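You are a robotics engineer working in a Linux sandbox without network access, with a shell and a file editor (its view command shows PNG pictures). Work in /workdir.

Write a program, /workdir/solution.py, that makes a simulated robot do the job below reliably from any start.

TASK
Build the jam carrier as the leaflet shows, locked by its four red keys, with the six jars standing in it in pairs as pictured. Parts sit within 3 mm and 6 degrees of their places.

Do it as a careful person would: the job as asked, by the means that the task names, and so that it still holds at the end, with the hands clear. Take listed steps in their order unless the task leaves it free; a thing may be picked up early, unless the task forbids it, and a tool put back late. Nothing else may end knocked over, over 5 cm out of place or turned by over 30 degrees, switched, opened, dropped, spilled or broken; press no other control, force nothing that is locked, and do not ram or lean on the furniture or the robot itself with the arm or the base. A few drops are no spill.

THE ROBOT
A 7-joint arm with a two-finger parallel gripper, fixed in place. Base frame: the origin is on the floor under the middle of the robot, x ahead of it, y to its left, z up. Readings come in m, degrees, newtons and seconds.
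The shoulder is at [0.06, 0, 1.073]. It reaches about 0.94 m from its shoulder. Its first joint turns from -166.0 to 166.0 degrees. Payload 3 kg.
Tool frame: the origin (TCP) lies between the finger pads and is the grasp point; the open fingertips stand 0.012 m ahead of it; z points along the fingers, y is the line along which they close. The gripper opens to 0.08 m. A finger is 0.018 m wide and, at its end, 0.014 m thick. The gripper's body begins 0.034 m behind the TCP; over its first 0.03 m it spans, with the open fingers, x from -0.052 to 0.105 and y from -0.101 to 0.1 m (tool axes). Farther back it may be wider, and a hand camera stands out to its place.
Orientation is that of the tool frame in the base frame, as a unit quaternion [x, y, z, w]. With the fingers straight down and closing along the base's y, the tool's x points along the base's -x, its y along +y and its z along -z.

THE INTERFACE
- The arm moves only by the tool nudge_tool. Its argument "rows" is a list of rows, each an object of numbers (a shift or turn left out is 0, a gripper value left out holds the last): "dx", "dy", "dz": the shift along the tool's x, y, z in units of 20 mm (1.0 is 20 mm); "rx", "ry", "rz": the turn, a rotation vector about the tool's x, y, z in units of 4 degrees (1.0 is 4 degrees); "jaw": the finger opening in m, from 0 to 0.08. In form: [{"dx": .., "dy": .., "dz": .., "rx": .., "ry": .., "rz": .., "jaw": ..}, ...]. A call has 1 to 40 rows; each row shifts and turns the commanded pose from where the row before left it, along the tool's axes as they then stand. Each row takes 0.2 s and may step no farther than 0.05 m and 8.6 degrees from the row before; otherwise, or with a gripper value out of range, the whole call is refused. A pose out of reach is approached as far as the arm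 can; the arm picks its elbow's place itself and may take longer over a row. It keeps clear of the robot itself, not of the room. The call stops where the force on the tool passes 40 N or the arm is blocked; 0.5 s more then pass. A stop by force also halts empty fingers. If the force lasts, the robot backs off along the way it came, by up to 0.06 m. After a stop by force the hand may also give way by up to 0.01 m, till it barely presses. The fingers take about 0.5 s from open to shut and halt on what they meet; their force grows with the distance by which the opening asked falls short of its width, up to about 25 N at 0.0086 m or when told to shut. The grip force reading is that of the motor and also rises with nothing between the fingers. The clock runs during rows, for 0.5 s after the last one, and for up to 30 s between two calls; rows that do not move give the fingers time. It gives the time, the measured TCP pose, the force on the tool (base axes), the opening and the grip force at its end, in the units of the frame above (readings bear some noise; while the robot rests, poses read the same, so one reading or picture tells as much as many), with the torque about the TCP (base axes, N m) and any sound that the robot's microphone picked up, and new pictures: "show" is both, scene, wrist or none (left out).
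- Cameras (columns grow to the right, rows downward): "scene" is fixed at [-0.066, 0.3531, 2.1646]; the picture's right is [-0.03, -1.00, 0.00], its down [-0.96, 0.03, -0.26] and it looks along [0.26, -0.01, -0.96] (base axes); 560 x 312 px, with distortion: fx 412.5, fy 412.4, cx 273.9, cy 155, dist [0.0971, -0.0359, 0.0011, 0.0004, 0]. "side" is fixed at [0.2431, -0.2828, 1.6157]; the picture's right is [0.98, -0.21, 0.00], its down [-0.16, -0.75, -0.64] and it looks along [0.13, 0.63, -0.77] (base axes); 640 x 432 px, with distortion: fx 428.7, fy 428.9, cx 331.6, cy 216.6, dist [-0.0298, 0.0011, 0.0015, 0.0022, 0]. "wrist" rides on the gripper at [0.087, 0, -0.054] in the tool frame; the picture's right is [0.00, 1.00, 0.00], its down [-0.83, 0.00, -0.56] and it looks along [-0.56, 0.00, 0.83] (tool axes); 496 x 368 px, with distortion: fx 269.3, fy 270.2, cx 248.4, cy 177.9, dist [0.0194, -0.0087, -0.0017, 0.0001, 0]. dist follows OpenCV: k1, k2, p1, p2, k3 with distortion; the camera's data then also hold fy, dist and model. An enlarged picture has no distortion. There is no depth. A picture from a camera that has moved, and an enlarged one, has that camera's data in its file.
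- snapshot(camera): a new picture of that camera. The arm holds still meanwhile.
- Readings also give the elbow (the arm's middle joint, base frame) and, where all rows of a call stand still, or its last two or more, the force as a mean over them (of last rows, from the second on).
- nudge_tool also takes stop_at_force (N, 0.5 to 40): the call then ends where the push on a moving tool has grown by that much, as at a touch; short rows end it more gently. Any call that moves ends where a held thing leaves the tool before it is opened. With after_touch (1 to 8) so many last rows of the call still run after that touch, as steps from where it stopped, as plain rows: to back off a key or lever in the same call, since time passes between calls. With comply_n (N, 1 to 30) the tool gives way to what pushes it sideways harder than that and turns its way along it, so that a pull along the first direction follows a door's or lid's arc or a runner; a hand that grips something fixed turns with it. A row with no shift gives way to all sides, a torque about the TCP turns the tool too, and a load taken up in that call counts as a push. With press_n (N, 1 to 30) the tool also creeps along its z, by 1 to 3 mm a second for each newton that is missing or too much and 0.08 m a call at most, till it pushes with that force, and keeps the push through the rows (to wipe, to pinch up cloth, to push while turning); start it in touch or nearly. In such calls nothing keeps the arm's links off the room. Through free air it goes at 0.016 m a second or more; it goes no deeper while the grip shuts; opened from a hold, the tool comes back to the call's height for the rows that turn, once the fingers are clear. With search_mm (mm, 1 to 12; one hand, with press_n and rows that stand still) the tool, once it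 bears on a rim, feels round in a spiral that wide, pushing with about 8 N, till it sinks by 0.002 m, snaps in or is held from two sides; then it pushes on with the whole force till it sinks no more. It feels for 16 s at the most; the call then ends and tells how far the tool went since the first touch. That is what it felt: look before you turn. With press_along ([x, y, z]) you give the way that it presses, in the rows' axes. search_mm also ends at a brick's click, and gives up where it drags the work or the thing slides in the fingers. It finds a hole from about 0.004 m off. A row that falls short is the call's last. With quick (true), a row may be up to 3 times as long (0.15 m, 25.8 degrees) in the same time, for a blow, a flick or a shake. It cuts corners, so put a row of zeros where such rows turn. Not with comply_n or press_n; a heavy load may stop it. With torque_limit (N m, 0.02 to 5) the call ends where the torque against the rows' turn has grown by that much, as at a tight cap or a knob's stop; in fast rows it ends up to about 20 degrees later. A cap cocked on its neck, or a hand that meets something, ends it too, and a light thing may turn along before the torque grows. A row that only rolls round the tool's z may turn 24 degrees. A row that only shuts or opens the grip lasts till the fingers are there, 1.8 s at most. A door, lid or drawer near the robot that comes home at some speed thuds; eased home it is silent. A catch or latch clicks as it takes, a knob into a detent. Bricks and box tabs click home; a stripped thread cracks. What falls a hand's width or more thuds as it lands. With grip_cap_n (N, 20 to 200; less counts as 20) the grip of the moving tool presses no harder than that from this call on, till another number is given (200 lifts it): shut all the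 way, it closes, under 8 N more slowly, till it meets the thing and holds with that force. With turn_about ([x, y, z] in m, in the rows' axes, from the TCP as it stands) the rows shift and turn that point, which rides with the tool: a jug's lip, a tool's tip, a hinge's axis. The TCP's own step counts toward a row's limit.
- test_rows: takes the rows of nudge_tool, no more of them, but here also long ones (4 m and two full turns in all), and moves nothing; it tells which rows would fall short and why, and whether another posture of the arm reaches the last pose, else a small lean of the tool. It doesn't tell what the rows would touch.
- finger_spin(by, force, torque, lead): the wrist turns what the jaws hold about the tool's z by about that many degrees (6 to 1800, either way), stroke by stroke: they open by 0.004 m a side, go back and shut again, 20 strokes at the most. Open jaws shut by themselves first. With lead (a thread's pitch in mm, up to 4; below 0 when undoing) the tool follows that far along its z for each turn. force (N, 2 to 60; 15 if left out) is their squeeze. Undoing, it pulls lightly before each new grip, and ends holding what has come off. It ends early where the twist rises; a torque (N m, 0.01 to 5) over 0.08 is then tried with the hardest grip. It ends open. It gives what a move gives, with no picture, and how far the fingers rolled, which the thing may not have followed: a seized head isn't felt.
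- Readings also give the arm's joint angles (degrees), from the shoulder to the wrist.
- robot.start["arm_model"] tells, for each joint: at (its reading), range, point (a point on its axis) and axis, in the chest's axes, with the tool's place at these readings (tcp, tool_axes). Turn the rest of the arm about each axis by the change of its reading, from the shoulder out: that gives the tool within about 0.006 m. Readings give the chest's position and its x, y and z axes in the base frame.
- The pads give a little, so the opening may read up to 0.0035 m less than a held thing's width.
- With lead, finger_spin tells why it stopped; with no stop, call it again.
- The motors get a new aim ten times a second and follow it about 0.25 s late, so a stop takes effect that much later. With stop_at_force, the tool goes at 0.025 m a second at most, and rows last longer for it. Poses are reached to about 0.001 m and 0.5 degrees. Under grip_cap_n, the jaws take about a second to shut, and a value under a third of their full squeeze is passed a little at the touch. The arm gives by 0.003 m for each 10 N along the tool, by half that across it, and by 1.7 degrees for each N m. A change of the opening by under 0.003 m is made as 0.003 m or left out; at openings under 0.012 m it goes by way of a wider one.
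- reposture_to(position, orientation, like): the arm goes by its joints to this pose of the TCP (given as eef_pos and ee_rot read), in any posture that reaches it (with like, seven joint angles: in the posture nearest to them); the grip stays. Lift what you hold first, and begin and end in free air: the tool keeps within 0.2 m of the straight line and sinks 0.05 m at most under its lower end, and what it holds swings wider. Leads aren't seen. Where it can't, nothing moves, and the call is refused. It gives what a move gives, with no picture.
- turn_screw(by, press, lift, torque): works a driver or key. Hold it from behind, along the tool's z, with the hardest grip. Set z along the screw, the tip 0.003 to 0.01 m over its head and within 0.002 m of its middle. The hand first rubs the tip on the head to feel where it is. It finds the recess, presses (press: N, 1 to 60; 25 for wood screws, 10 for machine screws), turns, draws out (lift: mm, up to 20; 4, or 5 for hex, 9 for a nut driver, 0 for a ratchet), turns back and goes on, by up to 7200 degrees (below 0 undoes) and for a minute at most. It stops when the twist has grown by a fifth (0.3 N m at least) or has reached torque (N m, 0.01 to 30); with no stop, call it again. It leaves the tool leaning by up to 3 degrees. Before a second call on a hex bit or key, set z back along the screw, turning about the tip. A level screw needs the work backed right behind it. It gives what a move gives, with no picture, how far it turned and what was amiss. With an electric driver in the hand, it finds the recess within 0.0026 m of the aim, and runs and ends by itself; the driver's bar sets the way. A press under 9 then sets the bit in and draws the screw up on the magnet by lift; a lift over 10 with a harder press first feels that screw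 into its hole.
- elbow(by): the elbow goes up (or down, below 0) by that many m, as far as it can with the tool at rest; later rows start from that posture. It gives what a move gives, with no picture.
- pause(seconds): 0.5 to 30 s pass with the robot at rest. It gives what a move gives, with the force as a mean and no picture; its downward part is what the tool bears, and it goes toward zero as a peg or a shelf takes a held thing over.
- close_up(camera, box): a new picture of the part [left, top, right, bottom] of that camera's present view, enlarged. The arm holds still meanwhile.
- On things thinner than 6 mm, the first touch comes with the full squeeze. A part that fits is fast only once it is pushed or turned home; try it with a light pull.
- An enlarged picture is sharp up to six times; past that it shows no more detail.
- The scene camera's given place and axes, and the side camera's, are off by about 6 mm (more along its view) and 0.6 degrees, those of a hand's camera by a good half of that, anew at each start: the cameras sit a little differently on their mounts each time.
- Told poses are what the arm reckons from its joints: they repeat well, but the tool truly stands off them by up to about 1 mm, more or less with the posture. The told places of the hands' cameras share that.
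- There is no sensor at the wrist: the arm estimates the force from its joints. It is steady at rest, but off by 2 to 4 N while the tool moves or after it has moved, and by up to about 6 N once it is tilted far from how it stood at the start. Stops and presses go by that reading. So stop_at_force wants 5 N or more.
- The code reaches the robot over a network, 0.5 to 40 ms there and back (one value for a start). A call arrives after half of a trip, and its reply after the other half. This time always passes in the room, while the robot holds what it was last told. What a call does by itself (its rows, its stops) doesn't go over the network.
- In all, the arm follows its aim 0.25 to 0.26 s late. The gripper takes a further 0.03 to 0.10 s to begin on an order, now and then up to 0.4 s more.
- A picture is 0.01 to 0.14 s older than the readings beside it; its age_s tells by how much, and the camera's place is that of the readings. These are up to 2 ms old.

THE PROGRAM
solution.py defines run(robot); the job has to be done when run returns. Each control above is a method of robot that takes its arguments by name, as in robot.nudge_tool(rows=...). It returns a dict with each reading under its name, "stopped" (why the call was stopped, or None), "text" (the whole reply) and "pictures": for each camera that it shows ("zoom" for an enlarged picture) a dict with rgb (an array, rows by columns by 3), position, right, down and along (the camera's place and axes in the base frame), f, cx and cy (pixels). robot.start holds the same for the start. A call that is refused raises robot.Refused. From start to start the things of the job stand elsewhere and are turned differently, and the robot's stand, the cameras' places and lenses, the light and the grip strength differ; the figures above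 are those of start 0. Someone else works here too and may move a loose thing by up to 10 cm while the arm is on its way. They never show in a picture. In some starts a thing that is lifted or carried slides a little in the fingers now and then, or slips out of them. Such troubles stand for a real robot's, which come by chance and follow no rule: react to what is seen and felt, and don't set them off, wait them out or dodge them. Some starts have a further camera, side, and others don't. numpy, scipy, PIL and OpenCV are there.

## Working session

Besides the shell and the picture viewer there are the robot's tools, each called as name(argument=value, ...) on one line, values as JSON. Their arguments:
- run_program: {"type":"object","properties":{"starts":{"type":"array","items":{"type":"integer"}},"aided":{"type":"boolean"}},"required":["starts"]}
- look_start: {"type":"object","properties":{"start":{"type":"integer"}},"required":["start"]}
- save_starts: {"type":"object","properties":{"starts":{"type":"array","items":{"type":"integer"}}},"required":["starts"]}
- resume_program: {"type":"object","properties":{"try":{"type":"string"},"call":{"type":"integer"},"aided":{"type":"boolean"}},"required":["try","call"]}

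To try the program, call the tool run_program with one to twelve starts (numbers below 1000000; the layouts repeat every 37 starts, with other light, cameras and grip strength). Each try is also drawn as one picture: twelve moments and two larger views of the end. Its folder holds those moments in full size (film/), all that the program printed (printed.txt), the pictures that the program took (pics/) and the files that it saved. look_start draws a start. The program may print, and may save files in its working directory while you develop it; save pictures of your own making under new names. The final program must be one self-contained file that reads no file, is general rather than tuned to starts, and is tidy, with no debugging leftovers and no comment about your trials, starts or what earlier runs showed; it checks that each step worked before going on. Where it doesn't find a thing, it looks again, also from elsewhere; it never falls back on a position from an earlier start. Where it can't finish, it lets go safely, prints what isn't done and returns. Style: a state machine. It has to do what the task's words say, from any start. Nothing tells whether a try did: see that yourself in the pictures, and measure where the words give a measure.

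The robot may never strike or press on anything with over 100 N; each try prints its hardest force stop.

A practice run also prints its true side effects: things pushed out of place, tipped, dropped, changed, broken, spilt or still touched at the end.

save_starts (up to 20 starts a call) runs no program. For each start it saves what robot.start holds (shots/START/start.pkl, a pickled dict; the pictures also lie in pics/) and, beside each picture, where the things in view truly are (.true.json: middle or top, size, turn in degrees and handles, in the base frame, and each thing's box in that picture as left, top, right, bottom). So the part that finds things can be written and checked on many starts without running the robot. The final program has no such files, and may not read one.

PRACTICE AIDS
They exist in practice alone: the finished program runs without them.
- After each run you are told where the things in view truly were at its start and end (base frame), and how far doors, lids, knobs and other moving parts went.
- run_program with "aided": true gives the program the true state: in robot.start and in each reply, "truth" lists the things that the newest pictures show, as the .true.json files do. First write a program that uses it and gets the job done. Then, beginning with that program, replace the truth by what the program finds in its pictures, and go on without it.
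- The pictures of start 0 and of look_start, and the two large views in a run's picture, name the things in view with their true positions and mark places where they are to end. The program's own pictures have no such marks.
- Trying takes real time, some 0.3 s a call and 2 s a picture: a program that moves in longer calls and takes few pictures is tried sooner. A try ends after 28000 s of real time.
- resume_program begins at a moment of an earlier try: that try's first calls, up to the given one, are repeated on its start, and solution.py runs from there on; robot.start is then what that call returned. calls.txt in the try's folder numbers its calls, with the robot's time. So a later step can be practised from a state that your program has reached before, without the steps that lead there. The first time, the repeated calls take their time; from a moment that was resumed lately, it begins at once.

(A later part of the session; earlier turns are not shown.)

```bash
cd /workdir && cat src/c_arm.py; cat /tmp/p32.py; cat /tmp/d36.py; cat tools/st.py; cat tools/fin.py
```

```text
# ---------------------------------------------------------------- the arm

DOWN = pose(np.diag([-1.0, 1.0, -1.0]))
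CAMERA = shift(86.7, 0, -53.8) @ spin(Y, -34.2) @ spin(Z, 90)


class Trouble(Exception):
    """A step has not gone as it should; `lost` is a thing that has to be found again."""

    def __init__(self, message, lost=None):
        super().__init__(message)
        self.lost = lost


class Kinematics:
    def __init__(self, start):
        model = start['arm_model']
        chest = pose(np.array(start['chest axes']).T, np.array(start['chest position']) * 1000)
        self.at, self.range = np.array(model['at']), np.array(model['range'])
        self.points = apply(chest, np.array(model['point']) * 1000)
        self.axes = unit(np.array(model['axis']) @ chest[:3, :3].T)
        self.tool = chest @ pose(Rotation.from_matrix(np.array(model['tool_axes']).T).as_matrix(), np.array(model['tcp']) * 1000)
        self.shoulder = self.points[0]

    def forward(self, q):
        """For rows of joint angles: the tool's poses, and the points and axes of the joints."""
        turns = Rotation.from_rotvec((np.radians(q - self.at)[..., None] * self.axes).reshape(-1, 3))
        links = np.tile(np.eye(4), (len(q), 7, 1, 1))
        links[..., :3, :3] = turns.as_matrix().reshape(len(q), 7, 3, 3)
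        links[..., :3, 3] = self.points - (links[..., :3, :3] @ self.points[..., None])[..., 0]
        for k in range(1, 7):
            links[:, k] = links[:, k - 1] @ links[:, k]
        points = (links[..., :3, :3] @ self.points[..., None])[..., 0] + links[..., :3, 3]
        return links[:, 6] @ self.tool, points, (links[..., :3, :3] @ self.axes[..., None])[..., 0]

    def forearm(self, q):
        """For rows of joint angles: the middles of balls that hold the wrist and the forearm, which bulges to one side."""
        _, points, axes = self.forward(q)
        return np.stack([points[:, 5] + share * (points[:, 3] - points[:, 5]) + aside * axes[:, 5]
                         for share, aside in ((0, 0), (0, 58), (0.18, 48), (0.38, 20), (0.6, 0))], 1)

    def solve(self, poses):
        """Joint angles for some tool poses, and the degrees each has to spare (below 0: out of reach).

        The elbow stays up and the wrist unflipped unless a joint comes near its limit.
        """
        poses = np.array(poses)
        q, spare = self.settle(poses, self._guess(poses, 0.0))
        for swivel, flipped in ((30, False), (-30, False), (55, False), (-55, False), (40, True), (-40, True)):
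            tight = np.flatnonzero((q[:, 3] > 42) & ((spare < 4) & (q[:, 5] < 0) if flipped else spare < 12))
            if len(tight):
                other, more = self.settle(poses[tight], self._guess(poses[tight], swivel, flipped))
                more -= abs(swivel) / 20
                better = more > spare[tight]
                q[tight[better]], spare[tight[better]] = other[better], more[better]
        return q, spare

    def leading_to(self, poses, q):
        """Like solve, but in postures from which the arm can go straight on to the joint angles q."""
        own, spare = self.solve(poses)
        odd = np.abs(own - q)[:, 4:].max(1) > 50
        if odd.any():
            own[odd], spare[odd] = self.settle(np.array(poses)[odd], q[odd])
        return own, np.where(np.abs(own - q)[:, 4:].max(1) > 50, -1, spare)

    def _guess(self, poses, swivel, flipped=False):
        wrist = poses[:, :3, 3] - 200 * poses[:, :3, 2] - self.shoulder
        bend = (-np.copysign(145, swivel), 25) if flipped else (0, 55)
        q = np.tile([0.0, 15, swivel, 110, *bend, 0], (len(poses), 1))
        q[:, 0] = heading(wrist.T) - swivel
        twist = self.forward(q)[0][:, :3, :3].transpose(0, 2, 1) @ poses[:, :3, :3]
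        roll = np.degrees(np.arctan2(twist[:, 1, 0] - twist[:, 0, 1], twist[:, 0, 0] + twist[:, 1, 1]))
        q[:, 6] = roll * np.sign(self.axes[6] @ self.tool[:3, 2])
        return q

    def settle(self, poses, q):
        """Like solve, but from given joint angles and keeping the elbow's swivel."""
        poses, q = np.array(poses), np.array(q, float)
        swivel, middle = q[:, 2].copy(), self.range[6].mean()
        for _ in range(24):
            tool, points, axes = self.forward(q)
            turn = Rotation.from_matrix(poses[:, :3, :3] @ tool[:, :3, :3].transpose(0, 2, 1)).as_rotvec()
            error = np.c_[(poses - tool)[:, :3, 3] / 300, turn, np.radians(swivel - q[:, 2])]
            J = np.concatenate([np.cross(axes, tool[:, None, :3, 3] - points) / 300, axes,
                                np.broadcast_to(np.eye(7)[2][:, None], (len(q), 7, 1))], 2)
            step = np.degrees(np.linalg.solve(J @ J.transpose(0, 2, 1) + 1e-3 * np.eye(7), J @ error[..., None])[..., 0])
            q += step * np.minimum(1, 25 / np.abs(step).max(1, keepdims=True).clip(1e-9))
            q[:, 3] = q[:, 3].clip(28, 179)
        q[:, 4], q[:, 6] = wrap(q[:, 4]), middle + wrap(q[:, 6] - middle)
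        spare = np.minimum(q - self.range[:, 0], self.range[:, 1] - q).min(1)
        spare = np.minimum(spare, q[:, 3] - 30)
        return q, np.where(np.abs(error[:, :6]).max(1) < 0.003, spare, -99.0)


@functools.lru_cache
def hand_blocks(gap):
    """The empty hand as boxes: their frames in the tool's frame, and their half sizes."""
    def block(x0, x1, y0, y1, z0, z1):
        return shift((x0 + x1) / 2, (y0 + y1) / 2, (z0 + z1) / 2), np.array([x1 - x0, y1 - y0, z1 - z0]) / 2

    blocks = [block(-21, 21, -102, 102, -50, -34), block(-30, 30, -102, 102, -102, -50),
              block(-52, -28, -19, 19, -87, -45), block(-45, 45, -45, 45, -240, -102), block(-35, 35, -95, 0, -175, -110),
              block(-12, 12, 0, 102, -118, -102), (CAMERA @ shift(0, 0, -6), np.array([14.0, 14.0, 16.0])),
              (shift(56, 0, -79) @ spin(Y, -22), np.array([38.0, 8.0, 8.0]))]
    for turn in (spin(Z, 0), spin(Z, 180)):
        for x, y0, y1, z0, z1 in ((9, 0, 14, -7, 12), (10.5, 6, 21, -16, -7), (10.5, 11, 27, -34, -16)):
            frame, half = block(-x, x, gap / 2 + y0, gap / 2 + y1, z0, z1)
            blocks.append((turn @ frame, half))
    return np.array([frame for frame, _ in blocks]), np.array([half for _, half in blocks])


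def blocks_of(gap, load):
    """The hand as boxes, with one more for a load that is given as its shape and its pose in the hand."""
    frames, halves = hand_blocks(round(gap))
    if load is None:
        return frames, halves
    shape, within = load
    return np.vstack([frames, [within @ shift(*shape.middle)]]), np.vstack([halves, (shape.high - shape.low) / 2])


def box_distance(points, half):
    d = np.abs(points) - half
    return np.linalg.norm(d.clip(0), axis=-1) + d.max(-1).clip(None, 0)


class Obstacles:
    """The table and the things on it, to be kept clear of."""
    FAR = 30.0

    def __init__(self, bodies, table):
        self.table = table
        points = np.vstack([np.empty((0, 3))] + [apply(T, shape.cloud) for shape, T in bodies])
        self.points = points[points[:, 2] > table + 4].astype(np.float32)

    def clearance(self, tool, gap, load=None):
        """How near the hand and its load come to anything."""
        frames, halves = blocks_of(gap, load)
        frames = tool @ frames
        extents = (np.abs(frames[:, :3, :3]) @ halves[..., None])[..., 0]
        lows, highs = frames[:, :3, 3] - extents, frames[:, :3, 3] + extents
        least = min(self.FAR, lows[:, 2].min() - self.table)
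        points = self._within(self.points, lows.min(0) - least, highs.max(0) + least) if least > 0 else []
        for frame, half, low, high in zip(frames, halves, lows, highs) if len(points) else ():
            near = self._within(points, low - max(least, 0), high + max(least, 0))
            if len(near):
                least = min(least, box_distance(apply(inv(frame), near), half).min())
        return least

    def arm_clearance(self, balls):
        """How near the wrist and the forearm come to anything."""
        near = self._within(self.points, balls.min(0) - 100, balls.max(0) + 100)
        least = np.linalg.norm(near[::3, None] - balls, axis=2).min() if len(near) else np.inf
        return min(least, balls[:, 2].min() - self.table) - 70

    @staticmethod
    def _within(points, low, high):
        for k in (2, 0, 1):
            points = points[(points[:, k] > low[k]) & (points[:, k] < high[k])]
        return points


class Relief:
    """A map of how high the things stand, widened by a safe margin, to tell how low the loaded hand can pass."""
    CELL, HALF, MARGIN = 10.0, 160, 25.0

    def __init__(self, obstacles, gap, load):
        heights = np.full((2 * self.HALF,) * 2, obstacles.table, np.float32)
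        np.maximum.at(heights, self._cells(obstacles.points), obstacles.points[:, 2])
        self.heights = cv2.dilate(heights, np.uint8(np.hypot(*np.mgrid[-3:4, -3:4]) < 3.7)) + self.MARGIN
        self.points = np.vstack([apply(frame, list(itertools.product(*[np.linspace(-h, h, int(h / 14) + 2) for h in half])))
                                 for frame, half in zip(*blocks_of(gap, load))])

    def _cells(self, points):
        return tuple(np.clip(points[..., k] / self.CELL + self.HALF, 0, 2 * self.HALF - 1).astype(int) for k in (0, 1))

    def lowest(self, tool, offsets=np.zeros(3)):
        """The least height for the tool in this pose, or for each of some level offsets from it."""
        points = apply(tool, self.points).astype(np.float32)
        return tool[2, 3] + (self.heights[self._cells(points + np.float32(offsets)[..., None, :])] - points[:, 2]).max(-1)


class Arm:
    """Moves the tool through poses and takes pictures."""

    def __init__(self, robot):
        self.robot = robot
        self.kinematics = Kinematics(robot.start)
        self.mount, self.grey = CAMERA, (0.0, 0.0)
        self._read(robot.start)
        self.aim, self.drift, self.jaw = self.tool, 0.5, self.gap

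    def _read(self, reply):
        self.tool = pose(Rotation.from_quat(reply['ee_rot']).as_matrix(), np.array(reply['eef_pos']) * 1000)
        self.joints, self.gap = np.array(reply['joint angles']), reply['finger_gap'] * 1000
        self.stopped = reply['stopped']

    def _row(self, step):
        row = dict(zip(('dx', 'dy', 'dz', 'rx', 'ry', 'rz'), (six_of(step) / (20, 20, 20, 4, 4, 4)).tolist()))
        return dict(row, jaw=float(np.clip(self.jaw, 0, 80)) / 1000)

    def move(self, *poses, speed=200.0, feel=None, free=True, **options):
        """Goes straight from pose to pose; tells whether it got to the end.

        With `feel` it stops at a push of so many newtons. `free` says that nothing should bear on the tool.
        """
        path = [self.aim]
        for goal in poses:
            start = path[-1]
            distance, angle = apart(start, goal)
            count = int(max(distance / speed, angle / min(38.0, 0.5 * speed + 3)) * 5) + 1
            path += [between(start, goal, (k + 1) / count) for k in range(count)]
        if feel:
            options.update(stop_at_force=float(feel))
        for first in range(0, len(path) - 1, 40):
            part = path[first:first + 41]
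            self._read(self.robot.nudge_tool(rows=[self._row(inv(a) @ b) for a, b in zip(part, part[1:])], **options))
            self.aim = part[-1]
            distance, angle = apart(self.aim, self.tool)
            if self.stopped or distance > 12 or angle > 5:
                self.aim, self.drift = self.tool, 0.5
                return False
        if free and poses:
            trust = 1.0 if apart(self.aim, self.tool)[0] > 2.5 else self.drift ** 2 / (self.drift ** 2 + 0.3 ** 2)
            self.aim = between(self.aim, self.tool, trust)
            self.drift = 0.3 if trust == 1.0 else max(self.drift * np.sqrt(1 - trust), 0.13)
        return True

    def wipe(self, way, force):
        """Goes level by some way while pressing down."""
        self.move(shifted(self.aim, way), speed=25, free=False, press_n=float(force), press_along=(-self.aim[2, :3]).tolist())
        self.aim, self.drift = self.tool, 0.5

    def follow(self, sweep, goal):
        """Goes to a goal by way of some joint angles, which are kept to where the posture matters."""
        across, done = self.kinematics.forward(sweep)[0], 0
        if not self._close_in(across[0]):
            return False
        if abs(sweep[-1, 2] - sweep[0, 2]) > 25 or np.abs(sweep[:, 4]).max() > 75:
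            for stop in range(1, len(sweep)):
                onward = sweep[done:stop + 2]
                straight = self.kinematics.forward(np.linspace(onward[0], onward[-1], len(onward)))[0]
                if stop + 1 == len(sweep) or np.abs(straight - across[done:stop + 2])[:, :3, 3].max() > 7 \
                        or (np.abs(onward[-1] - onward[0]) > (35, 35, 40, 50, 80, 70, 130)).any():
                    done = stop if self._repose(across[stop], sweep[stop]) else done
                    if self.stopped:
                        return False
        return self.move(*across[:done:-2][::-1]) and self._close_in(goal)

    def _close_in(self, T):
        return apart(self.aim, T)[0] < 1 or self.move(T, speed=110)

    def _repose(self, T, joints):
        """Goes to a pose by the joints; tells whether the robot has taken that order."""
        try:
            self._read(self.robot.reposture_to(position=(T[:3, 3] / 1000).tolist(), like=joints.tolist(),
                                               orientation=Rotation.from_matrix(T[:3, :3]).as_quat().tolist()))
        except self.robot.Refused:
            return False
        self.aim, self.drift = self.tool, 0.5
        return True

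    def open(self, gap):
        self.jaw = gap
        self._read(self.robot.nudge_tool(rows=[self._row(np.eye(4))]))

    def picture(self, points=None, most=5.0):
        """A picture from the hand camera, enlarged as far as it still shows these points."""
        whole = self.robot.start['pictures']['wrist']
        size = np.array(whole['rgb'].shape[1::-1])
        data = None
        if points is not None:
            seen = apply(inv(self.tool @ self.mount), points)
            pixels = np.clip(seen[:, :2] / seen[:, 2:].clip(1) * whole['f'] + (whole['cx'], whole['cy']), 0, size)
            share = max(np.max((np.ptp(pixels, axis=0) + 16) / size), 1 / most)
            if share < 0.8:
                corner = np.clip((pixels.min(0) + pixels.max(0) - share * size) / 2, 0, size - share * size)
                window = np.r_[corner, corner + share * size].tolist()
                data = self.robot.close_up(camera='wrist', box=window)['pictures']['zoom']
        if data is None:
            data = self.robot.snapshot(camera='wrist')['pictures']['wrist']
        return Picture(data, self.tool, self.mount, fingers(self.tool, self.gap), self.grey)
import sys; sys.path.insert(0,'/workdir/tools')
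from st import *
np.set_printoptions(precision=1,suppress=True,linewidth=220)
d,w,kin,pl,steps=state('runs/038_start32/world.pkl'); print(kin.shoulder)
near,far=sorted(w.of(CARRIER_END),key=lambda t:np.linalg.norm(t.middle-kin.shoulder)); w.things.remove(near); print(far.middle,heading(far.pose[:3,0]))
ob=w.obstacles()
for x,z in ((0,152),(18,140),(-18,140),(30,115),(-30,115),(42,88),(-42,88)):
    row=[]
    for lean in (0,20,-20,30,-30,45,-45,60,-60,75,-75,90,-90):
        tools=[far.pose@t@grasp(x,z,lean) for t in BOTH_WAYS]
        c=pl.costs(tools,24,ob); sp=kin.solve(tools)[1]
        row.append('%d:%s(%.0f)'%(lean,'-' if c.min()==np.inf else '%.1f'%c.min(),sp.max()))
    print(x,z,' '.join(row))
d,w,kin,pl,steps=state('runs/038_start36/world.pkl')
w.things=[t for t in w.things if not(t.kind is JARS[1] and np.linalg.norm(t.middle[:2]-(450,480))<150)]
for t,s in zip(w.of(CARRIER_END),steps[:2]): t.seat=s.goals[0][0]
w.floor.seat=UPRIGHT
for xy,yaw in (((419.6,559.4),155.1),((426,558),156),((438,553.6),156.6),((449.5,547.3),157.2),((449.5,547.3),155)):
    w.place_carrier(shift(*xy,w.table)@spin(Z,yaw)); out=[]
    for step in steps[2:4]:
        entries=[w.floor.pose@e for _,e in step.goals]
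        a=pl.narrow(RED_KEY.grasps,entries,w.obstacles(*w.of(RED_KEY)),'drop',room=4,backs=(0,))
        tools=[entries[0]@h.pose for h in KEY_GRASPS[2:5]]
        out.append((len(a),kin.solve(tools)[1].round(),[round(w.obstacles().clearance(T,20),1) for T in tools]))
    print(xy,yaw,out)
import sys; sys.path.insert(0,'/workdir/tools')
from fin import *
r=Run('runs/038_start36',(358,519,145))
F=recognise(CARRIER_FLOOR,[r.pic(97,80),r.pic(99,80)],[],np.r_[420,540,r.table],150); print('site',F[:3,3],heading(F[:3,0]))
if F[0,0]>0: F=F@spin(Z,180)
ims=[]
def end_at(n,ms):
    T=recognise(CARRIER_END,[r.pic(k,24) for k in ms],[],np.r_[n,r.table],30,True); return T
for group,lean in (((110,115,121,124,127),None),((147,152,158,161,175,181,185,198,205,208),None),((230,234,240,243,245),None)):
    t=r.tool(group[0]); lean=np.degrees(np.arcsin(t[2,0])); print('lean',lean,'tool',t[:3,3])
    held=inv(grasp(0,152,5*round(lean/5)))
    for n in group:
        p=r.pic(n,10)
        f=Fit(END,p.tool@held,[p],(1,.2,1,.2,1,.2),p.tool,[],'wood'); held=inv(p.tool)@f.pose
        g=shift(*F[:2,3],r.table)@spin(Z,heading(F[:3,0]))
        c=Fit(FLOOR,g,[p],(6,2,.7,.1,.1,1),g,[(END,f.pose)])
        if c.support>.5 and n not in(110,147,230): F=c.pose
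        def rel(T):
            R=inv(F)@T; R=R@(spin(Z,-90) if R[1,0]>0 else spin(Z,90)); return six_of(R)
        print(n,'held',six_of(held@grasp(0,152,5*round(lean/5))),'%.2f %d'%(f.support,f.seen),'| carrier',F[:3,3],'%.1f %.2f'%(heading(F[:3,0]),c.support),'| end in carrier',rel(f.pose),'nominal',rel(p.tool@inv(grasp(0,152,5*round(lean/5)))))
        if n in (121,158,161,240): ims.append(overlay(p,[(END,f.pose),(FLOOR,F)],2,[(END,f.pose),(FLOOR,F)]))
mont(ims,'pics/m.png',2,0.95)
"""offline: job from a saved state"""
import sys; sys.path.insert(0,'/workdir/tools')
from show import *
KN={v.name:v for v in list(vars(core).values())+JARS if isinstance(v,Kind)}
def state(path):
    d=load(path); w=World(d['table']); w.outline=d['outline']
    for n,T,seat in d['things']:
        t=Thing(KN[n],T); t.seat=seat; w.things.append(t)
    w.floor=(w.of(CARRIER_FLOOR) or [None])[0]
    kin=Kinematics(d['start']); steps=leaflet_steps()
    return d,w,kin,Planner(w,kin),[steps[k] for k in (d['left'] if 'v2' in d else [k-2*(k>16) for k in d['left'] if k not in (15,16)])]
"""pictures of a run of the final build (no log): Run(dir, floor xy yaw).pic(n, gap)"""
import sys,json; sys.path.insert(0,'/workdir/tools')
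from st import *
from PIL import Image
np.set_printoptions(precision=1,suppress=True,linewidth=220)
class Run:
    def __init__(s,d,floor):
        s.d=d; n=int(d.split('start')[1])
        s.ns=[int(os.path.basename(f).split('_')[0]) for f in sorted(glob.glob(d+'/pics/*.json')) if '/000_' not in f]
        s.told=shift(87,0,-54)@pose(CAMERA[:3,:3]); s.mount,s.grey=CAMERA,(0,0); s.told=CAMERA
        ps=[s.pic(k,80) for k in s.ns[:8]]; s.grey=table_grey(ps[:5])
        for p in ps: p.grey=s.grey
        F=recognise(CARRIER_FLOOR,ps[:5],[],np.r_[floor[:2],740.],60)
        s.mount,s.floor=calibrate(ps,F); s.table=s.floor[2,3]
        print('mount',six_of(inv(CAMERA)@s.mount),'floor',s.floor[:3,3],heading(s.floor[:3,0]))
    def tool(s,n): return campose(json.load(open(glob.glob(f'{s.d}/pics/{n:03d}_*.json')[0])))@inv(s.told)
    def pic(s,n,gap):
        f=glob.glob(f'{s.d}/pics/{n:03d}_*.json')[0]; j=json.load(open(f)); j['rgb']=np.array(Image.open(f[:-4]+'png').convert('RGB'))
        return Picture(j,s.tool(n),s.mount,fingers(s.tool(n),gap),s.grey)
def survey(r,start):
    ps=[r.pic(k,80) for k in r.ns[:8]]; w=World(r.table); kin=Kinematics(start); w.add(CARRIER_FLOOR,r.floor)
    j=json.load(open(r.d+'/pics/000_scene.json')); eye,along=np.array(j['position'])*1000,np.array(j['along'])
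    out=lambda a,far: np.r_[kin.shoulder[:2],r.table]+far*level(a)
    ahead=heading(eye+along*(r.table-eye[2])/along[2]-kin.shoulder); middle=out(ahead,600)
    for kind in KINDS:
        while len(w.of(kind))<kind.count:
            w.add(kind,recognise(kind,ps,w.known(),*((out(ahead,870),300) if kind is STANDING_LEAFLET else (middle,650))))
    w.outline=ConvexHull(np.vstack([t.corners[:,:2] for t in w.things])).equations
    pickle.dump(dict(v2=1,table=w.table,outline=w.outline,things=[(t.kind.name,t.pose,t.seat) for t in w.things],mount=r.mount,grey=r.grey,left=list(range(17)),start=start),open(r.d+'/world.pkl','wb'))
```

```bash
cd /workdir && sed -n 228,292p src/e_plan.py
```

```text
    def park(self, thing, holds, onward=None, avoid=(), ignoring=()):
        """A move that puts a thing down in the handiest rest that one of the holds allows.

        With `onward`, it goes where one of those holds can take it or, if it is not yet upright, where it can be turned further.
        """
        def suiting(rests, choice):
            return [hold for hold in choice if any(bare.clearance(rest @ turn @ hold.pose, hold.width + 10) > 0.9
                                                   for rest in rests for turn in BOTH_WAYS)]

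        def leeway(hold):
            return slotted or beside.clearance(spot @ kind.turns[hold.pick.number] @ hold.pose, hold.width + hold.room) > 4

        kind, others = thing.kind, self.world.bodies(thing, *ignoring)
        bare, beside = Obstacles([], -8 * (kind in PLATES)), Obstacles(others, self.world.table - 4)
        for number, rest in enumerate(kind.rests[:thing.stance + 1]):
            slotted, fitting = kind in PLATES and number < 2, suiting([rest], holds)
            following = suiting(kind.rests[:number], suiting([rest], kind.regrips))[:12] if number else (onward or [])[:8]
            if onward and number == thing.stance and self.picks(following, kind, thing.pose, self.world.obstacles(*ignoring)):
                break
            for spot, slot in (self.slots(thing, rest) if slotted else self.spots(thing, rest, avoid)) if fitting else ():
                obstacles = Obstacles(others + [(thing.shape, spot)], self.world.table)
                for hold in self.narrow(fitting[:12], [spot @ T for T in kind.turns], obstacles, 'drop', room=10)[:1]:
                    entry = spot @ kind.turns[hold.drop.number]
                    if slot and self.costs([leant(slot, -1) @ entry @ hold.pose], hold.width, beside) == np.inf:
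                        continue
                    if not (onward and following) or any(map(leeway, self.picks(following, kind, spot, obstacles))):
                        return Move(thing, hold, entry, 'slot_in' if slot else 'set_down', slot=slot)
        return None

    def make_room(self, thing, onward=None):
        """A move that takes away something that keeps the hand from this thing."""
        near = sorted((t for t in self.movable() if t is not thing),
                      key=lambda t: np.linalg.norm(apply(t.pose, t.shape.cloud) - thing.middle, axis=1).min())[:4]
        ring = np.array([thing.middle + r * level(a) for r in (50, 100) for a in range(0, 360, 20)])
        for group in [g for size in (1, 2, 3) for g in itertools.combinations(near, size)]:
            for blocker in group if self.aside(thing, onward, ignoring=group) else ():
                move = self.aside(blocker, avoid=[ring])
                if move:
                    return move
        return None

    def rake(self, thing):
        """A move that draws a thing into the open, with the shut fingers pressed on it; it must be low or lie flat."""
        world, kind, shape = self.world, thing.kind, thing.shape
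        upward = shape.normals @ thing.pose[2, :3] > 0.85
        normal = shape.normals[upward.argmax()]
        if kind in JARS or not upward.any() or np.ptp(shape.corners @ normal) > (40 if kind is RED_KEY and thing.stance else 21):
            return None
        inward = cKDTree(shape.rim[:, :3]).query(shape.skin)[0] * upward
        face = shape.skin[inward > min(inward.max() - 1, 5)]
        touches = [face[np.linalg.norm(face - shape.middle - share * size, axis=1).argmin()]
                   for size in np.diag(shape.high - shape.low) for share in (0, 0.2, -0.2, 0.4, -0.4)]
        holds = [Hold(np.linalg.norm(touch - thing.middle) / 15 + (touch - thing.middle)[2] / 3 + abs(lean) / 30,
                      inv(thing.pose) @ shift(*touch) @ spin(Z, yaw) @ grasp(0, tip_depth(lean) + 6, lean), 0, 0)
                 for touch in apply(thing.pose, np.unique(touches, axis=0))
                 for yaw in range(0, 360, 30) for lean in (0, 25, -25, 45, -45)]
        holds = self.narrow(holds, [thing.pose], world.obstacles(), 'pick')[:40]
        flat = resting(shape, pose(Rotation.align_vectors([Z], [thing.pose[:3, :3] @ normal])[0].as_matrix() @ thing.pose[:3, :3]))
        flat = shifted(flat, (thing.middle - apply(flat, shape.middle)) * (1, 1, 0) + world.table * Z)
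        others, fallback = world.obstacles(thing), None

        def passes(hold, way):
            tools = [shifted(thing.pose @ hold.pose, share * way - 4 * Z) for share in np.linspace(0, 1, 8)]
            low = shifted(tools[-1], (world.table + 19 - tools[-1][2, 3]) * Z)
```

```bash
cd /workdir && cat tools/chain.py tools/plantest.py exp/devtail.py tools/build.py; sed -n '/^class Fit/,/^class Search/p' src/b_vision.py
```

```text
"""chain.py KINDWORD N [seed]: drops a part offline along its way and lets the planner bring it home"""
import sys; sys.path.insert(0,'/workdir/tools')
from st import *
def states(word):
    out=[]
    for run in sorted(glob.glob('runs/023_start*')):
        seen=set()
        for f in sorted(glob.glob(run+'/state_0*.pkl'))[::-1]:
            d=load(f); left=tuple(d['left'])
            if left and left not in seen and not d['may_drag']:
                seen.add(left)
                if word in leaflet_steps()[left[0]].kind.name: out.append(f)
    return out
def fall(w,th,place,rest,yaw):
    T=shift(*place[:2],w.table)@spin(Z,yaw)@shift(*-apply(rest,th.shape.middle)[:2])@rest
    P=w.obstacles(th).points; tree=cKDTree(P[:,:2]); C=apply(T,th.shape.cloud)
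    under=np.unique(np.concatenate([[]]+[np.array(i) for i in tree.query_ball_point(C[::4,:2],3)])).astype(int)
    if not len(under): return T,'table'
    top=P[under,2].max()-w.table
    if top<30 and top>20:
        S=P[under][P[under,2]>w.table+top-1][:,:2]
        try: ok=(ConvexHull(S).equations@np.r_[apply(T,th.shape.middle)[:2],1]).max()<-2
        except Exception: ok=False
        if ok: return shifted(T,top*Z),'on%.0f'%top
    return None,None
def chain(w,P,K,step,verbose=False):
    line=''; tool=None
    for n in range(7):
        m=P.next_move(step,False)
        if m is None: return False,line+' FAIL'
        th=m.thing; h=m.hold.pose; pick=th.pose@th.kind.turns[m.hold.pick.number]@h
        entry=m.entry if m.step is None else w.floor.pose@m.entry; place=(leant(m.slot,-1) if m.slot else UPRIGHT)@entry@h
        H=[entry@a@h for a in m.step.hovers] if m.step else [shifted(place,45*Z)]; hover=H[K.solve(H)[1].argmax()]
        if tool is None: tool=P.view(th.middle,300,[heading(th.middle)+a for a in (0,40,-40,80)],(58,70))
        r1=tool is None or P.route(tool,K.solve([tool])[0][0],shifted(pick@shift(0,0,-m.hold.pick.back),HOVER*Z),pick,m.width+m.hold.room,w.obstacles())
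        a=shifted(pick,LIFT*Z); r2=m.method=='rake' or P.route(a,K.leading_to([a],K.solve([pick])[0])[0][0],hover,place,m.width,w.obstacles(th),(th.shape,inv(h)))
        tilt=lambda T:np.degrees(np.arccos(np.clip(-T[2,2],-1,1)))
        line+=' [%s %s w%.0f %.0f%s>%.0f%s%s]'%(m.method,th.kind.name.split()[0],m.width,tilt(pick),'b'*bool(m.hold.pick.back),tilt(place),'b'*bool(m.hold.drop.back),' s%d'%m.slot.width if m.slot else '')
        if r1 is None or r2 is None: return False,line+' ROUTE%d'%(1 if r1 is None else 2)
        if m.step: return True,line
        th.pose=m.entry
        tool=None if m.method=='rake' else shifted(place@shift(0,0,-m.hold.drop.back),HOVER*Z)
    return False,line+' LOOP'
if __name__=='__main__':
    word,N=sys.argv[1],int(sys.argv[2]); rng=np.random.default_rng(int(sys.argv[3]) if len(sys.argv)>3 else 0); S=states(word); good=n=0
    while n<N:
        f=S[rng.integers(len(S))]; d,w,K,P,steps=state(f); step=steps[0]
        if step.method=='pin_bar' and w.bar.seat is None: continue
        loose=[t for t in w.of(step.kind) if t.seat is None]; th=loose[rng.integers(len(loose))]
        for other in loose:
            if other is not th: other.kind=Kind('fixed',other.shape,'wood')
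        for k in range(30):
            s=rng.uniform(0,1); place=th.middle*(1-s)+w.floor.middle*s+rng.normal(size=3)*45
            rests=th.kind.rests[1:] if th.kind not in PLATES else th.kind.rests[2:]
            rest=rests[rng.integers(len(rests))]@th.kind.turns[rng.integers(len(th.kind.turns))]
            if th.kind in JARS: rest=th.kind.rests[1]
            T,where=fall(w,th,place,rest,heading(th.pose[:3,0])+rng.normal()*40+180*rng.integers(2))
            if T is not None and w.inside(place,60)>0: break
        else: continue
        th.pose=T; t=time.time(); pickle.dump((f,w.things.index(th),T),open('/tmp/chain_%s_%d.pkl'%(word,n),'wb'))
        ok,line=chain(w,P,K,step); good+=ok; n+=1
        print(n-1,f[9:-4].replace('/state',''),where,'r%.0f'%np.linalg.norm((T[:3,3]-K.shoulder)[:2]),line,'%.0fs'%(time.time()-t),flush=True)
    print(good,'of',n)
import sys; sys.path.insert(0,'/workdir/tools')
from st import *
ims=[]; verbose=len(sys.argv)>2
def world_of(s):
    if s in STARTS: return world7(s),Kinematics(load(f'/workdir/shots/{s}/start.pkl'))
    d,w,k,P,st=state(sorted(glob.glob(f'runs/*_start{s}/state_00*.pkl'))[-1].rsplit('/',1)[0]+'/'+sorted(os.path.basename(f) for f in glob.glob(sorted(glob.glob(f'runs/*_start{s}/state_00*.pkl'))[-1].rsplit('/',1)[0]+'/state_0*'))[0]); return w,k
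for s in eval(sys.argv[1]):
    world,K=world_of(s); P=Planner(world,K); steps=leaflet_steps(); steps[-2:-2]=[THREAD_BAR,PUSH_BAR,CENTRE_BAR]; drag=True; line=f'{s}: '; t0=time.time()
    tool=shift(*world.floor.pose[:3,3]*(0.8,0.8,0)+1100*Z)@spin(Z,heading(world.floor.pose[:3,3]))@DOWN; extra=[]; paths=[]
    for n in range(40):
        if not steps: break
        t=time.time(); m=P.next_move(steps[0],drag)
        if m is not None and m.method in BAR_SHOVES: m.thing.seat=m.seat; m.thing.pose=world.floor.pose@m.seat; steps.pop(0); continue
        if m is None: line+=f' FAIL({steps[0].kind.name})'; break
        th=m.thing; h=m.hold.pose; pick=th.pose@th.kind.turns[m.hold.pick.number]@h; entry=m.entry if m.step is None else world.floor.pose@m.entry; place=entry@h
        H=[entry@a@h for a in m.step.hovers] if m.step else [shifted(place,45*Z)]; hover=H[K.solve(H)[1].argmax()]
        r1=P.route(tool,K.solve([tool])[0][0],shifted(pick,HOVER*Z),pick,m.width+m.hold.room,world.obstacles())
        t1=time.time(); a=shifted(pick,LIFT*Z)
        r2=[1] if m.method in('drag','push_bar') else P.route(a,K.solve([a])[0][0],hover,place,m.width,world.obstacles(th),(th.shape,inv(h)))
        lean=np.degrees(np.arccos(np.clip(-h[2,2],-1,1)))
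        if m.step is None: line+=f' [{m.method} {th.kind.name} {lean:.0f}]'
        elif lean>1 and m.method not in('drop_key','cross_divider') or verbose: line+=f' {th.kind.name}@{lean:.0f}'
        else: line+=' '+th.kind.name[0]
        if r1 is None: line+='!R1'
        if r2 is None: line+='!R2(%.1f)'%world.obstacles(th).clearance(hover,m.width)
        elif len(r2)>1:
            C=np.array([apply(T@inv(h),th.shape.corners) for T in K.forward(r2)[0]]); z=C[:,:,2].min(1)-world.table; paths.append((C.mean(1),z))
            line+='%.0f/%.0f'%(z.mean(),z.max())+'F'*int(abs(r2[-1,4]-r2[0,4])>90)+('(%.1fs)'%(time.time()-t1) if verbose else '')
        if m.method=='drag': world.place_carrier(m.entry); drag=False
        elif m.step is None: th.pose=m.entry; extra.append((th.shape,th.pose))
        else: th.seat=m.seat; th.pose=world.floor.pose@m.seat; steps.pop(0); drag=False
        tool=shifted(th.pose@h,HOVER*Z)
    print(line,'t %.0f'%(time.time()-t0),flush=True)
    w=world_of(s)[0]; ims.append(plot(w,extra+[(FLOOR,world.floor.pose)],paths))
mont(ims,'/workdir/pics/m.png',4,labels=[str(s) for s in eval(sys.argv[1])])


# ================================================================ development only
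import resource, pickle, base64, sys, time, traceback, zlib
from PIL import Image as _Image
np.set_printoptions(precision=1, suppress=True, linewidth=220)
_LOG = []
_D = dict(calls=0, pics=0, last=None, clock=0)
def log(*a):
    with open('log.txt', 'a') as f: f.write(' '.join(' '.join(str(x) for x in a).split(' ') if a[0] == 'PRINT' else ' '.join(str(x) for x in a).split()).replace('[ ', '[').replace(' ]', ']') + '\n')
_print = print
def print(*a):
    log('PRINT', *a); _print(*a)
class _Robot:
    def __init__(s, r): s.r = r; s.start = r.start; s.Refused = r.Refused
    def __getattr__(s, n):
        f = getattr(s.r, n)
        def g(**k):
            _D['calls'] += 1
            try: r = f(**k)
            except s.Refused as e: log('   REFUSED', n, str(e)[:300], k.get('like')); raise
            r = r; _D['last'] = r; _D['clock'] = r.get('clock') or _D['clock']
            if r.get('stopped'): log('   STOP', n, r['stopped'], '|', r['text'][:300].replace('\n', ' '))
            snd = [l for l in r['text'].split('\n') if 'sound' in l.lower() or 'hear' in l.lower()]
            if snd: log('   SOUND', snd)
            return r
        return g
_rd = Arm._read
def _read2(self, reply):
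    _rd(self, reply); self.force = np.array(reply['wrist_force'])
Arm._read = _read2
_NAMES = {id(v): k for k, v in list(globals().items()) if isinstance(v, Shape)}
_pic = Arm.picture
def _picture(self, *a, **k):
    p = _pic(self, *a, **k); _D['pics'] += 1; p.n = _D['pics']; p.drawn = []
    pickle.dump(dict(rgb=p.rgb.clip(0, 255).round().astype(np.uint8), f=p.f, c=p.c, tool=p.tool, camera=p.camera, gap=self.gap, grey=self.grey, truth=_D['last'].get('truth')), open('p%03d.pkl' % p.n, 'wb'))
    return p
Arm.picture = _picture
_fit = Fit.__init__
def _fit_init(self, shape, guess, pictures, slack, *a, **k):
    _fit(self, shape, guess, pictures, slack, *a, **k)
    who = sys._getframe(1).f_code.co_name
    if who not in ('fit', 'calibrate'):
        log('   fit', who, _NAMES.get(id(shape), 'group'), [getattr(p, 'n', 0) for p in pictures], 'six', self.six, 'sup %.2f n %d' % (self.support, self.seen))
        with open('fits.pkl', 'ab') as f:
            pickle.dump(dict(who=who, shape=_NAMES.get(id(shape)) or [(_NAMES[id(s)], T) for s, T in shape.bodies], guess=guess, pose=self.pose, slack=slack, frame=self.frame, colour=self.colour,
                             pics=[getattr(p, 'n', 0) for p in pictures], others=[(_NAMES[id(s)], T) for s, T in self.others]), f)
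Fit.__init__ = _fit_init
_mv = Arm.move
def _move(self, *poses, **k):
    ok = _mv(self, *poses, **k)
    if poses and (not ok or not k.get('free', True) or k.get('feel')):
        d = (self.tool[:3, 3] - poses[-1][:3, 3]); job = _D['job']
        R = job.world.floor.pose[:3, :3] if job.world.floor else np.eye(3)
        extra = ''
        if job.held is not None and job.move.step: extra = 'part-seat %s' % six_of(shift(*-job.move.seat[:3,3]) @ job.in_carrier() @ inv(pose(job.move.seat[:3,:3])))
        log('   move', sys._getframe(1).f_code.co_name, ok, 'err', d @ R, 'ang %.2f' % apart(self.tool, poses[-1])[1], 'F', self.force @ R, 'gap %.1f' % self.gap, extra)
    return ok
Arm.move = _move
_open = Arm.open
def _open2(self, gap):
    _open(self, gap)
    if gap == 0: log('   closed %.1f' % self.gap, 'F', self.force)
Arm.open = _open2
_sb = Job.see_bar
def _sb2(self, pictures):
    ok = _sb(self, pictures); b = self.world.bar
    log('   RESULT bar', ok, None if b.seat is None else apply(b.seat, BAR.middle)); return ok
Job.see_bar = _sb2
_seated = Job.seated
def _seated2(self, thing, seat, fit, *a):
    ok = _seated(self, thing, seat, fit, *a)
    M = shift(*apply(seat, thing.shape.middle))
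    log('   RESULT', thing.kind.name, ok, six_of(inv(M) @ inv(self.world.floor.pose) @ fit.pose @ inv(seat) @ M), 'sup %.2f n %d' % (fit.support, fit.seen))
    return ok
Job.seated = _seated2
_tinit = Trouble.__init__
def _tinit2(self, m, lost=None): _tinit(self, m, lost); log('   TROUBLE', m[:150], 'call', _D['calls'], 'pic', _D['pics'])
Trouble.__init__ = _tinit2
_expect = Job.expect
def _expect2(self, T, within, points=None):
    P = self.move.thing.shape.corners if points is None else points
    log('   expect %.1f of %.1f' % (np.linalg.norm(apply(self.in_carrier(), P) - apply(T, P), axis=1).max(), within), six_of(shift(*-T[:3,3]) @ self.in_carrier() @ inv(pose(T[:3,:3])))); return _expect(self, T, within, points)
_rec = recognise
def recognise(kind, pictures, known, middle, radius, fallen=False, hints=()):
    T = _rec(kind, pictures, known, middle, radius, fallen, hints)
    if fallen:
        log('   FOUND', kind.name, [p.n for p in pictures], None if T is None else (apply(T, kind.shape.middle), 'up', T[2, :3].round(2)))
        with open('recs.pkl', 'ab') as f: pickle.dump(dict(kind=kind.name, pics=[p.n for p in pictures], known=[(_NAMES[id(s)], P, c) for s, P, c in known], middle=middle, radius=radius, T=T, hints=hints), f)
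    return T
Job.expect = _expect2
def _dump(job):
    kinds = {v.name: v for v in list(globals().values()) + JARS if isinstance(v, Kind)}
    w = job.world
    return dict(v2=1, table=w.table, outline=w.outline, things=[(t.kind.name, t.pose, t.seat) for t in w.things], mount=job.arm.mount, grey=job.arm.grey, aim=job.arm.aim, jaw=job.arm.jaw,
                left=[job._all.index(s) for s in job.steps], may_drag=job.may_drag, calls=_D['calls'], pics=_D['pics'], start={k: v for k, v in _D['start'].items() if k in ('arm_model', 'chest axes', 'chest position')},
                cams={n: {k: (v if k != 'rgb' else v.shape) for k, v in c.items()} for n, c in _D['start']['pictures'].items()})
def _load(robot, d):
    kinds = {v.name: v for v in list(globals().values()) + JARS if isinstance(v, Kind)}
    robot.start = dict(robot.start, **d['start'])
    robot.start['pictures'] = {n: dict(c, rgb=np.zeros(c['rgb'], np.uint8)) for n, c in d['cams'].items()}
    job = Job(robot); w = job.world; w.table, w.outline = d['table'], d['outline']
    for n, T, seat in d['things']:
        t = Thing(kinds[n], T); t.seat = seat; w.things.append(t)
    w.floor = w.of(CARRIER_FLOOR)[0]
    job.arm.mount, job.arm.grey, job.arm.aim, job.arm.jaw, job.may_drag = d['mount'], d['grey'], d['aim'], d['jaw'], d['may_drag']
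    job._all = list(job.steps); job.steps = [job._all[k] for k in (d['left'] if 'v2' in d else [k - 2 * (k > 16) for k in d['left'] if k not in (15, 16)])]
    _D['calls'], _D['pics'] = d['calls'], d['pics']
    return job
def _wrap(name):
    f = getattr(Job, name)
    def g(self):
        if name == 'choose':
            pickle.dump(_dump(self), open('state_%04d.pkl' % _D['calls'], 'wb'))
            if STOP_LEFT is not None and len(self.steps) <= STOP_LEFT: log('dev stop'); return None
        t = time.process_time(); m = self.move
        log('==', name, (m.thing.kind.name if m and name != 'choose' else 'left %d' % len(self.steps)), 'call', _D['calls'], 't', _D['clock'], 'cpu %.0f' % t, 'mb', resource.getrusage(0).ru_maxrss >> 10, 'q', self.arm.joints.round())
        return f(self)
    g.__name__ = name
    setattr(Job, name, g)
for _n in STATES:
    if hasattr(Job, _n): _wrap(_n)
def run(robot):
    robot = _Robot(robot)
    try:
        if RESUME:
            job = _load(robot, min([pickle.loads(zlib.decompress(base64.b64decode(r))) for r in RESUME], key=lambda d: np.linalg.norm(d['aim'][:3, 3] - 1000 * np.array(robot.start['eef_pos'])))); first = job.choose
        else:
            job = Job(robot); job._all = list(job.steps); first = job.survey
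        _D['job'] = job; _D['start'] = robot.start
        job.run(first)
    except Exception:
        print(traceback.format_exc()[-1200:])
    pickle.dump(_dump(job), open('state_end.pkl', 'wb'))
    _print('steps left', len(job.steps), 'troubles', open('log.txt').read().count('TROUBLE'))
"""build.py [final] [stop=N] [resume=runs/NNN_startS/state_XXXX.pkl]"""
import sys,glob,base64,zlib
a=dict(x.split('=') if '=' in x else (x,1) for x in sys.argv[1:])
src=''.join(open(f).read() for f in sorted(glob.glob('/workdir/src/*.py')))
if 'final' not in a:
    res=[base64.b64encode(zlib.compress(open(f,'rb').read())).decode() for f in a['resume'].split(',')] if 'resume' in a else ''
    src+=f"\n\nRESUME={res!r}\nSTOP_LEFT={a.get('stop')}\nSTATES='survey choose locate rake grip lift pin_bar carry bring roll_over centre_bar drag set_down slide_on slide_home drop_key hang_side set_divider cross_divider stand_jar thread_bar push_bar release verify press slot_in put_away recover search inspect give_up'.split()\n"+open('/workdir/exp/devtail.py').read()
    if 'extra' in a: src+=open(a['extra']).read()
open('/workdir/solution.py','w').write(src); compile(src,'s','exec')
class Fit:
    """A shape's pose from its edges in some pictures.

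    The first guess is trusted to within `slack`: three shifts and three turns in the axes of `frame`.
    `support` tells what share of the outline was found, and `latest` what share in the last picture.
    Edges count most where the shape's colour is beside them, except those of a jar, which is of clear glass.
    """

    def __init__(self, shape, guess, pictures, slack, frame=None, others=(), colour=None):
        self.shape, self.pictures, self.others, self.colour = shape, pictures, others, None if shape is JAR else colour
        self.frame = guess @ shift(*shape.middle) if frame is None else frame
        self.within = inv(self.frame) @ guess
        self.slack = np.array(slack, float)
        self.six = np.zeros(6)
        self.support, self.latest, self.seen = 0.0, 0.0, 0
        self._scan()
        for spreads in ((1.0, 0.8, 0.6), (0.6, 0.45, 0.45)):
            edges = [e.read(self.colour) for e in self._edges(4.0)]
            for spread in spreads if edges else ():
                self._refine(edges, spread)

    @property
    def pose(self):
        return self._at(self.six)

    def _at(self, six):
        return self.frame @ motion(six) @ self.within

    def _edges(self, spacing):
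        edges = [Edges(p, self.shape, self.pose, self.others, spacing) for p in self.pictures]
        return [e for e in edges if e.count > 3]

    def _scan(self):
        """Tries many poses within the slack, in ever smaller clouds round the best."""
        random = np.random.default_rng(0)
        lever = np.r_[1, 1, 1, np.full(3, np.radians(self.shape.radius))]
        width = np.max(self.slack * lever)
        leaders = np.zeros((1, 6))
        while width > 0.6:
            edges = self._edges(4.0)
            total = sum(e.count for e in edges)
            if not edges:
                return
            if total > 240:
                edges = self._edges(total / 50)
            count = 2000 if len(leaders) == 1 else 900
            cloud = random.normal(size=(count, 6)) * np.minimum(self.slack, width / lever)
            trials = np.vstack([leaders, np.resize(leaders, (count, 6)) + cloud])
            width /= 3
            poses = self._at(trials)
            score = sum(e.nearness(poses, self.colour, width) for e in edges) / sum(e.count for e in edges)
            score -= 0.004 * ((trials / self.slack) ** 2).sum(1)
            leaders = []
            while len(leaders) < 20 and score.max() > -np.inf:
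                leaders.append(trials[score.argmax()])
                score[np.linalg.norm((trials - leaders[-1]) * lever, axis=1) < 1.5 * width] = -np.inf
            self.six = leaders[0]

    def _refine(self, edges, spread):
        H, g = np.diag(self.slack ** -2.0), -self.six / self.slack ** 2
        merits = []
        for e in edges:
            predicted, J = slopes(lambda d: e.predicted(self._at(self.six + d)))
            found, merit = e.match(predicted, spread)
            weight = merit / (0.8 ** 2 + (0.5 * e.scale) ** 2)
            H, g = H + J.T @ (J * weight[:, None]), g + J.T @ (weight * (found - predicted))
            merits.append(merit[e.outline])
        self.six = self.six + np.linalg.solve(H, g)
        self.latest = merits[-1].sum() / max(len(merits[-1]), 1)
        merits = np.concatenate(merits)
        self.support, self.seen = merits.sum() / max(len(merits), 1), len(merits)


class Search:
```

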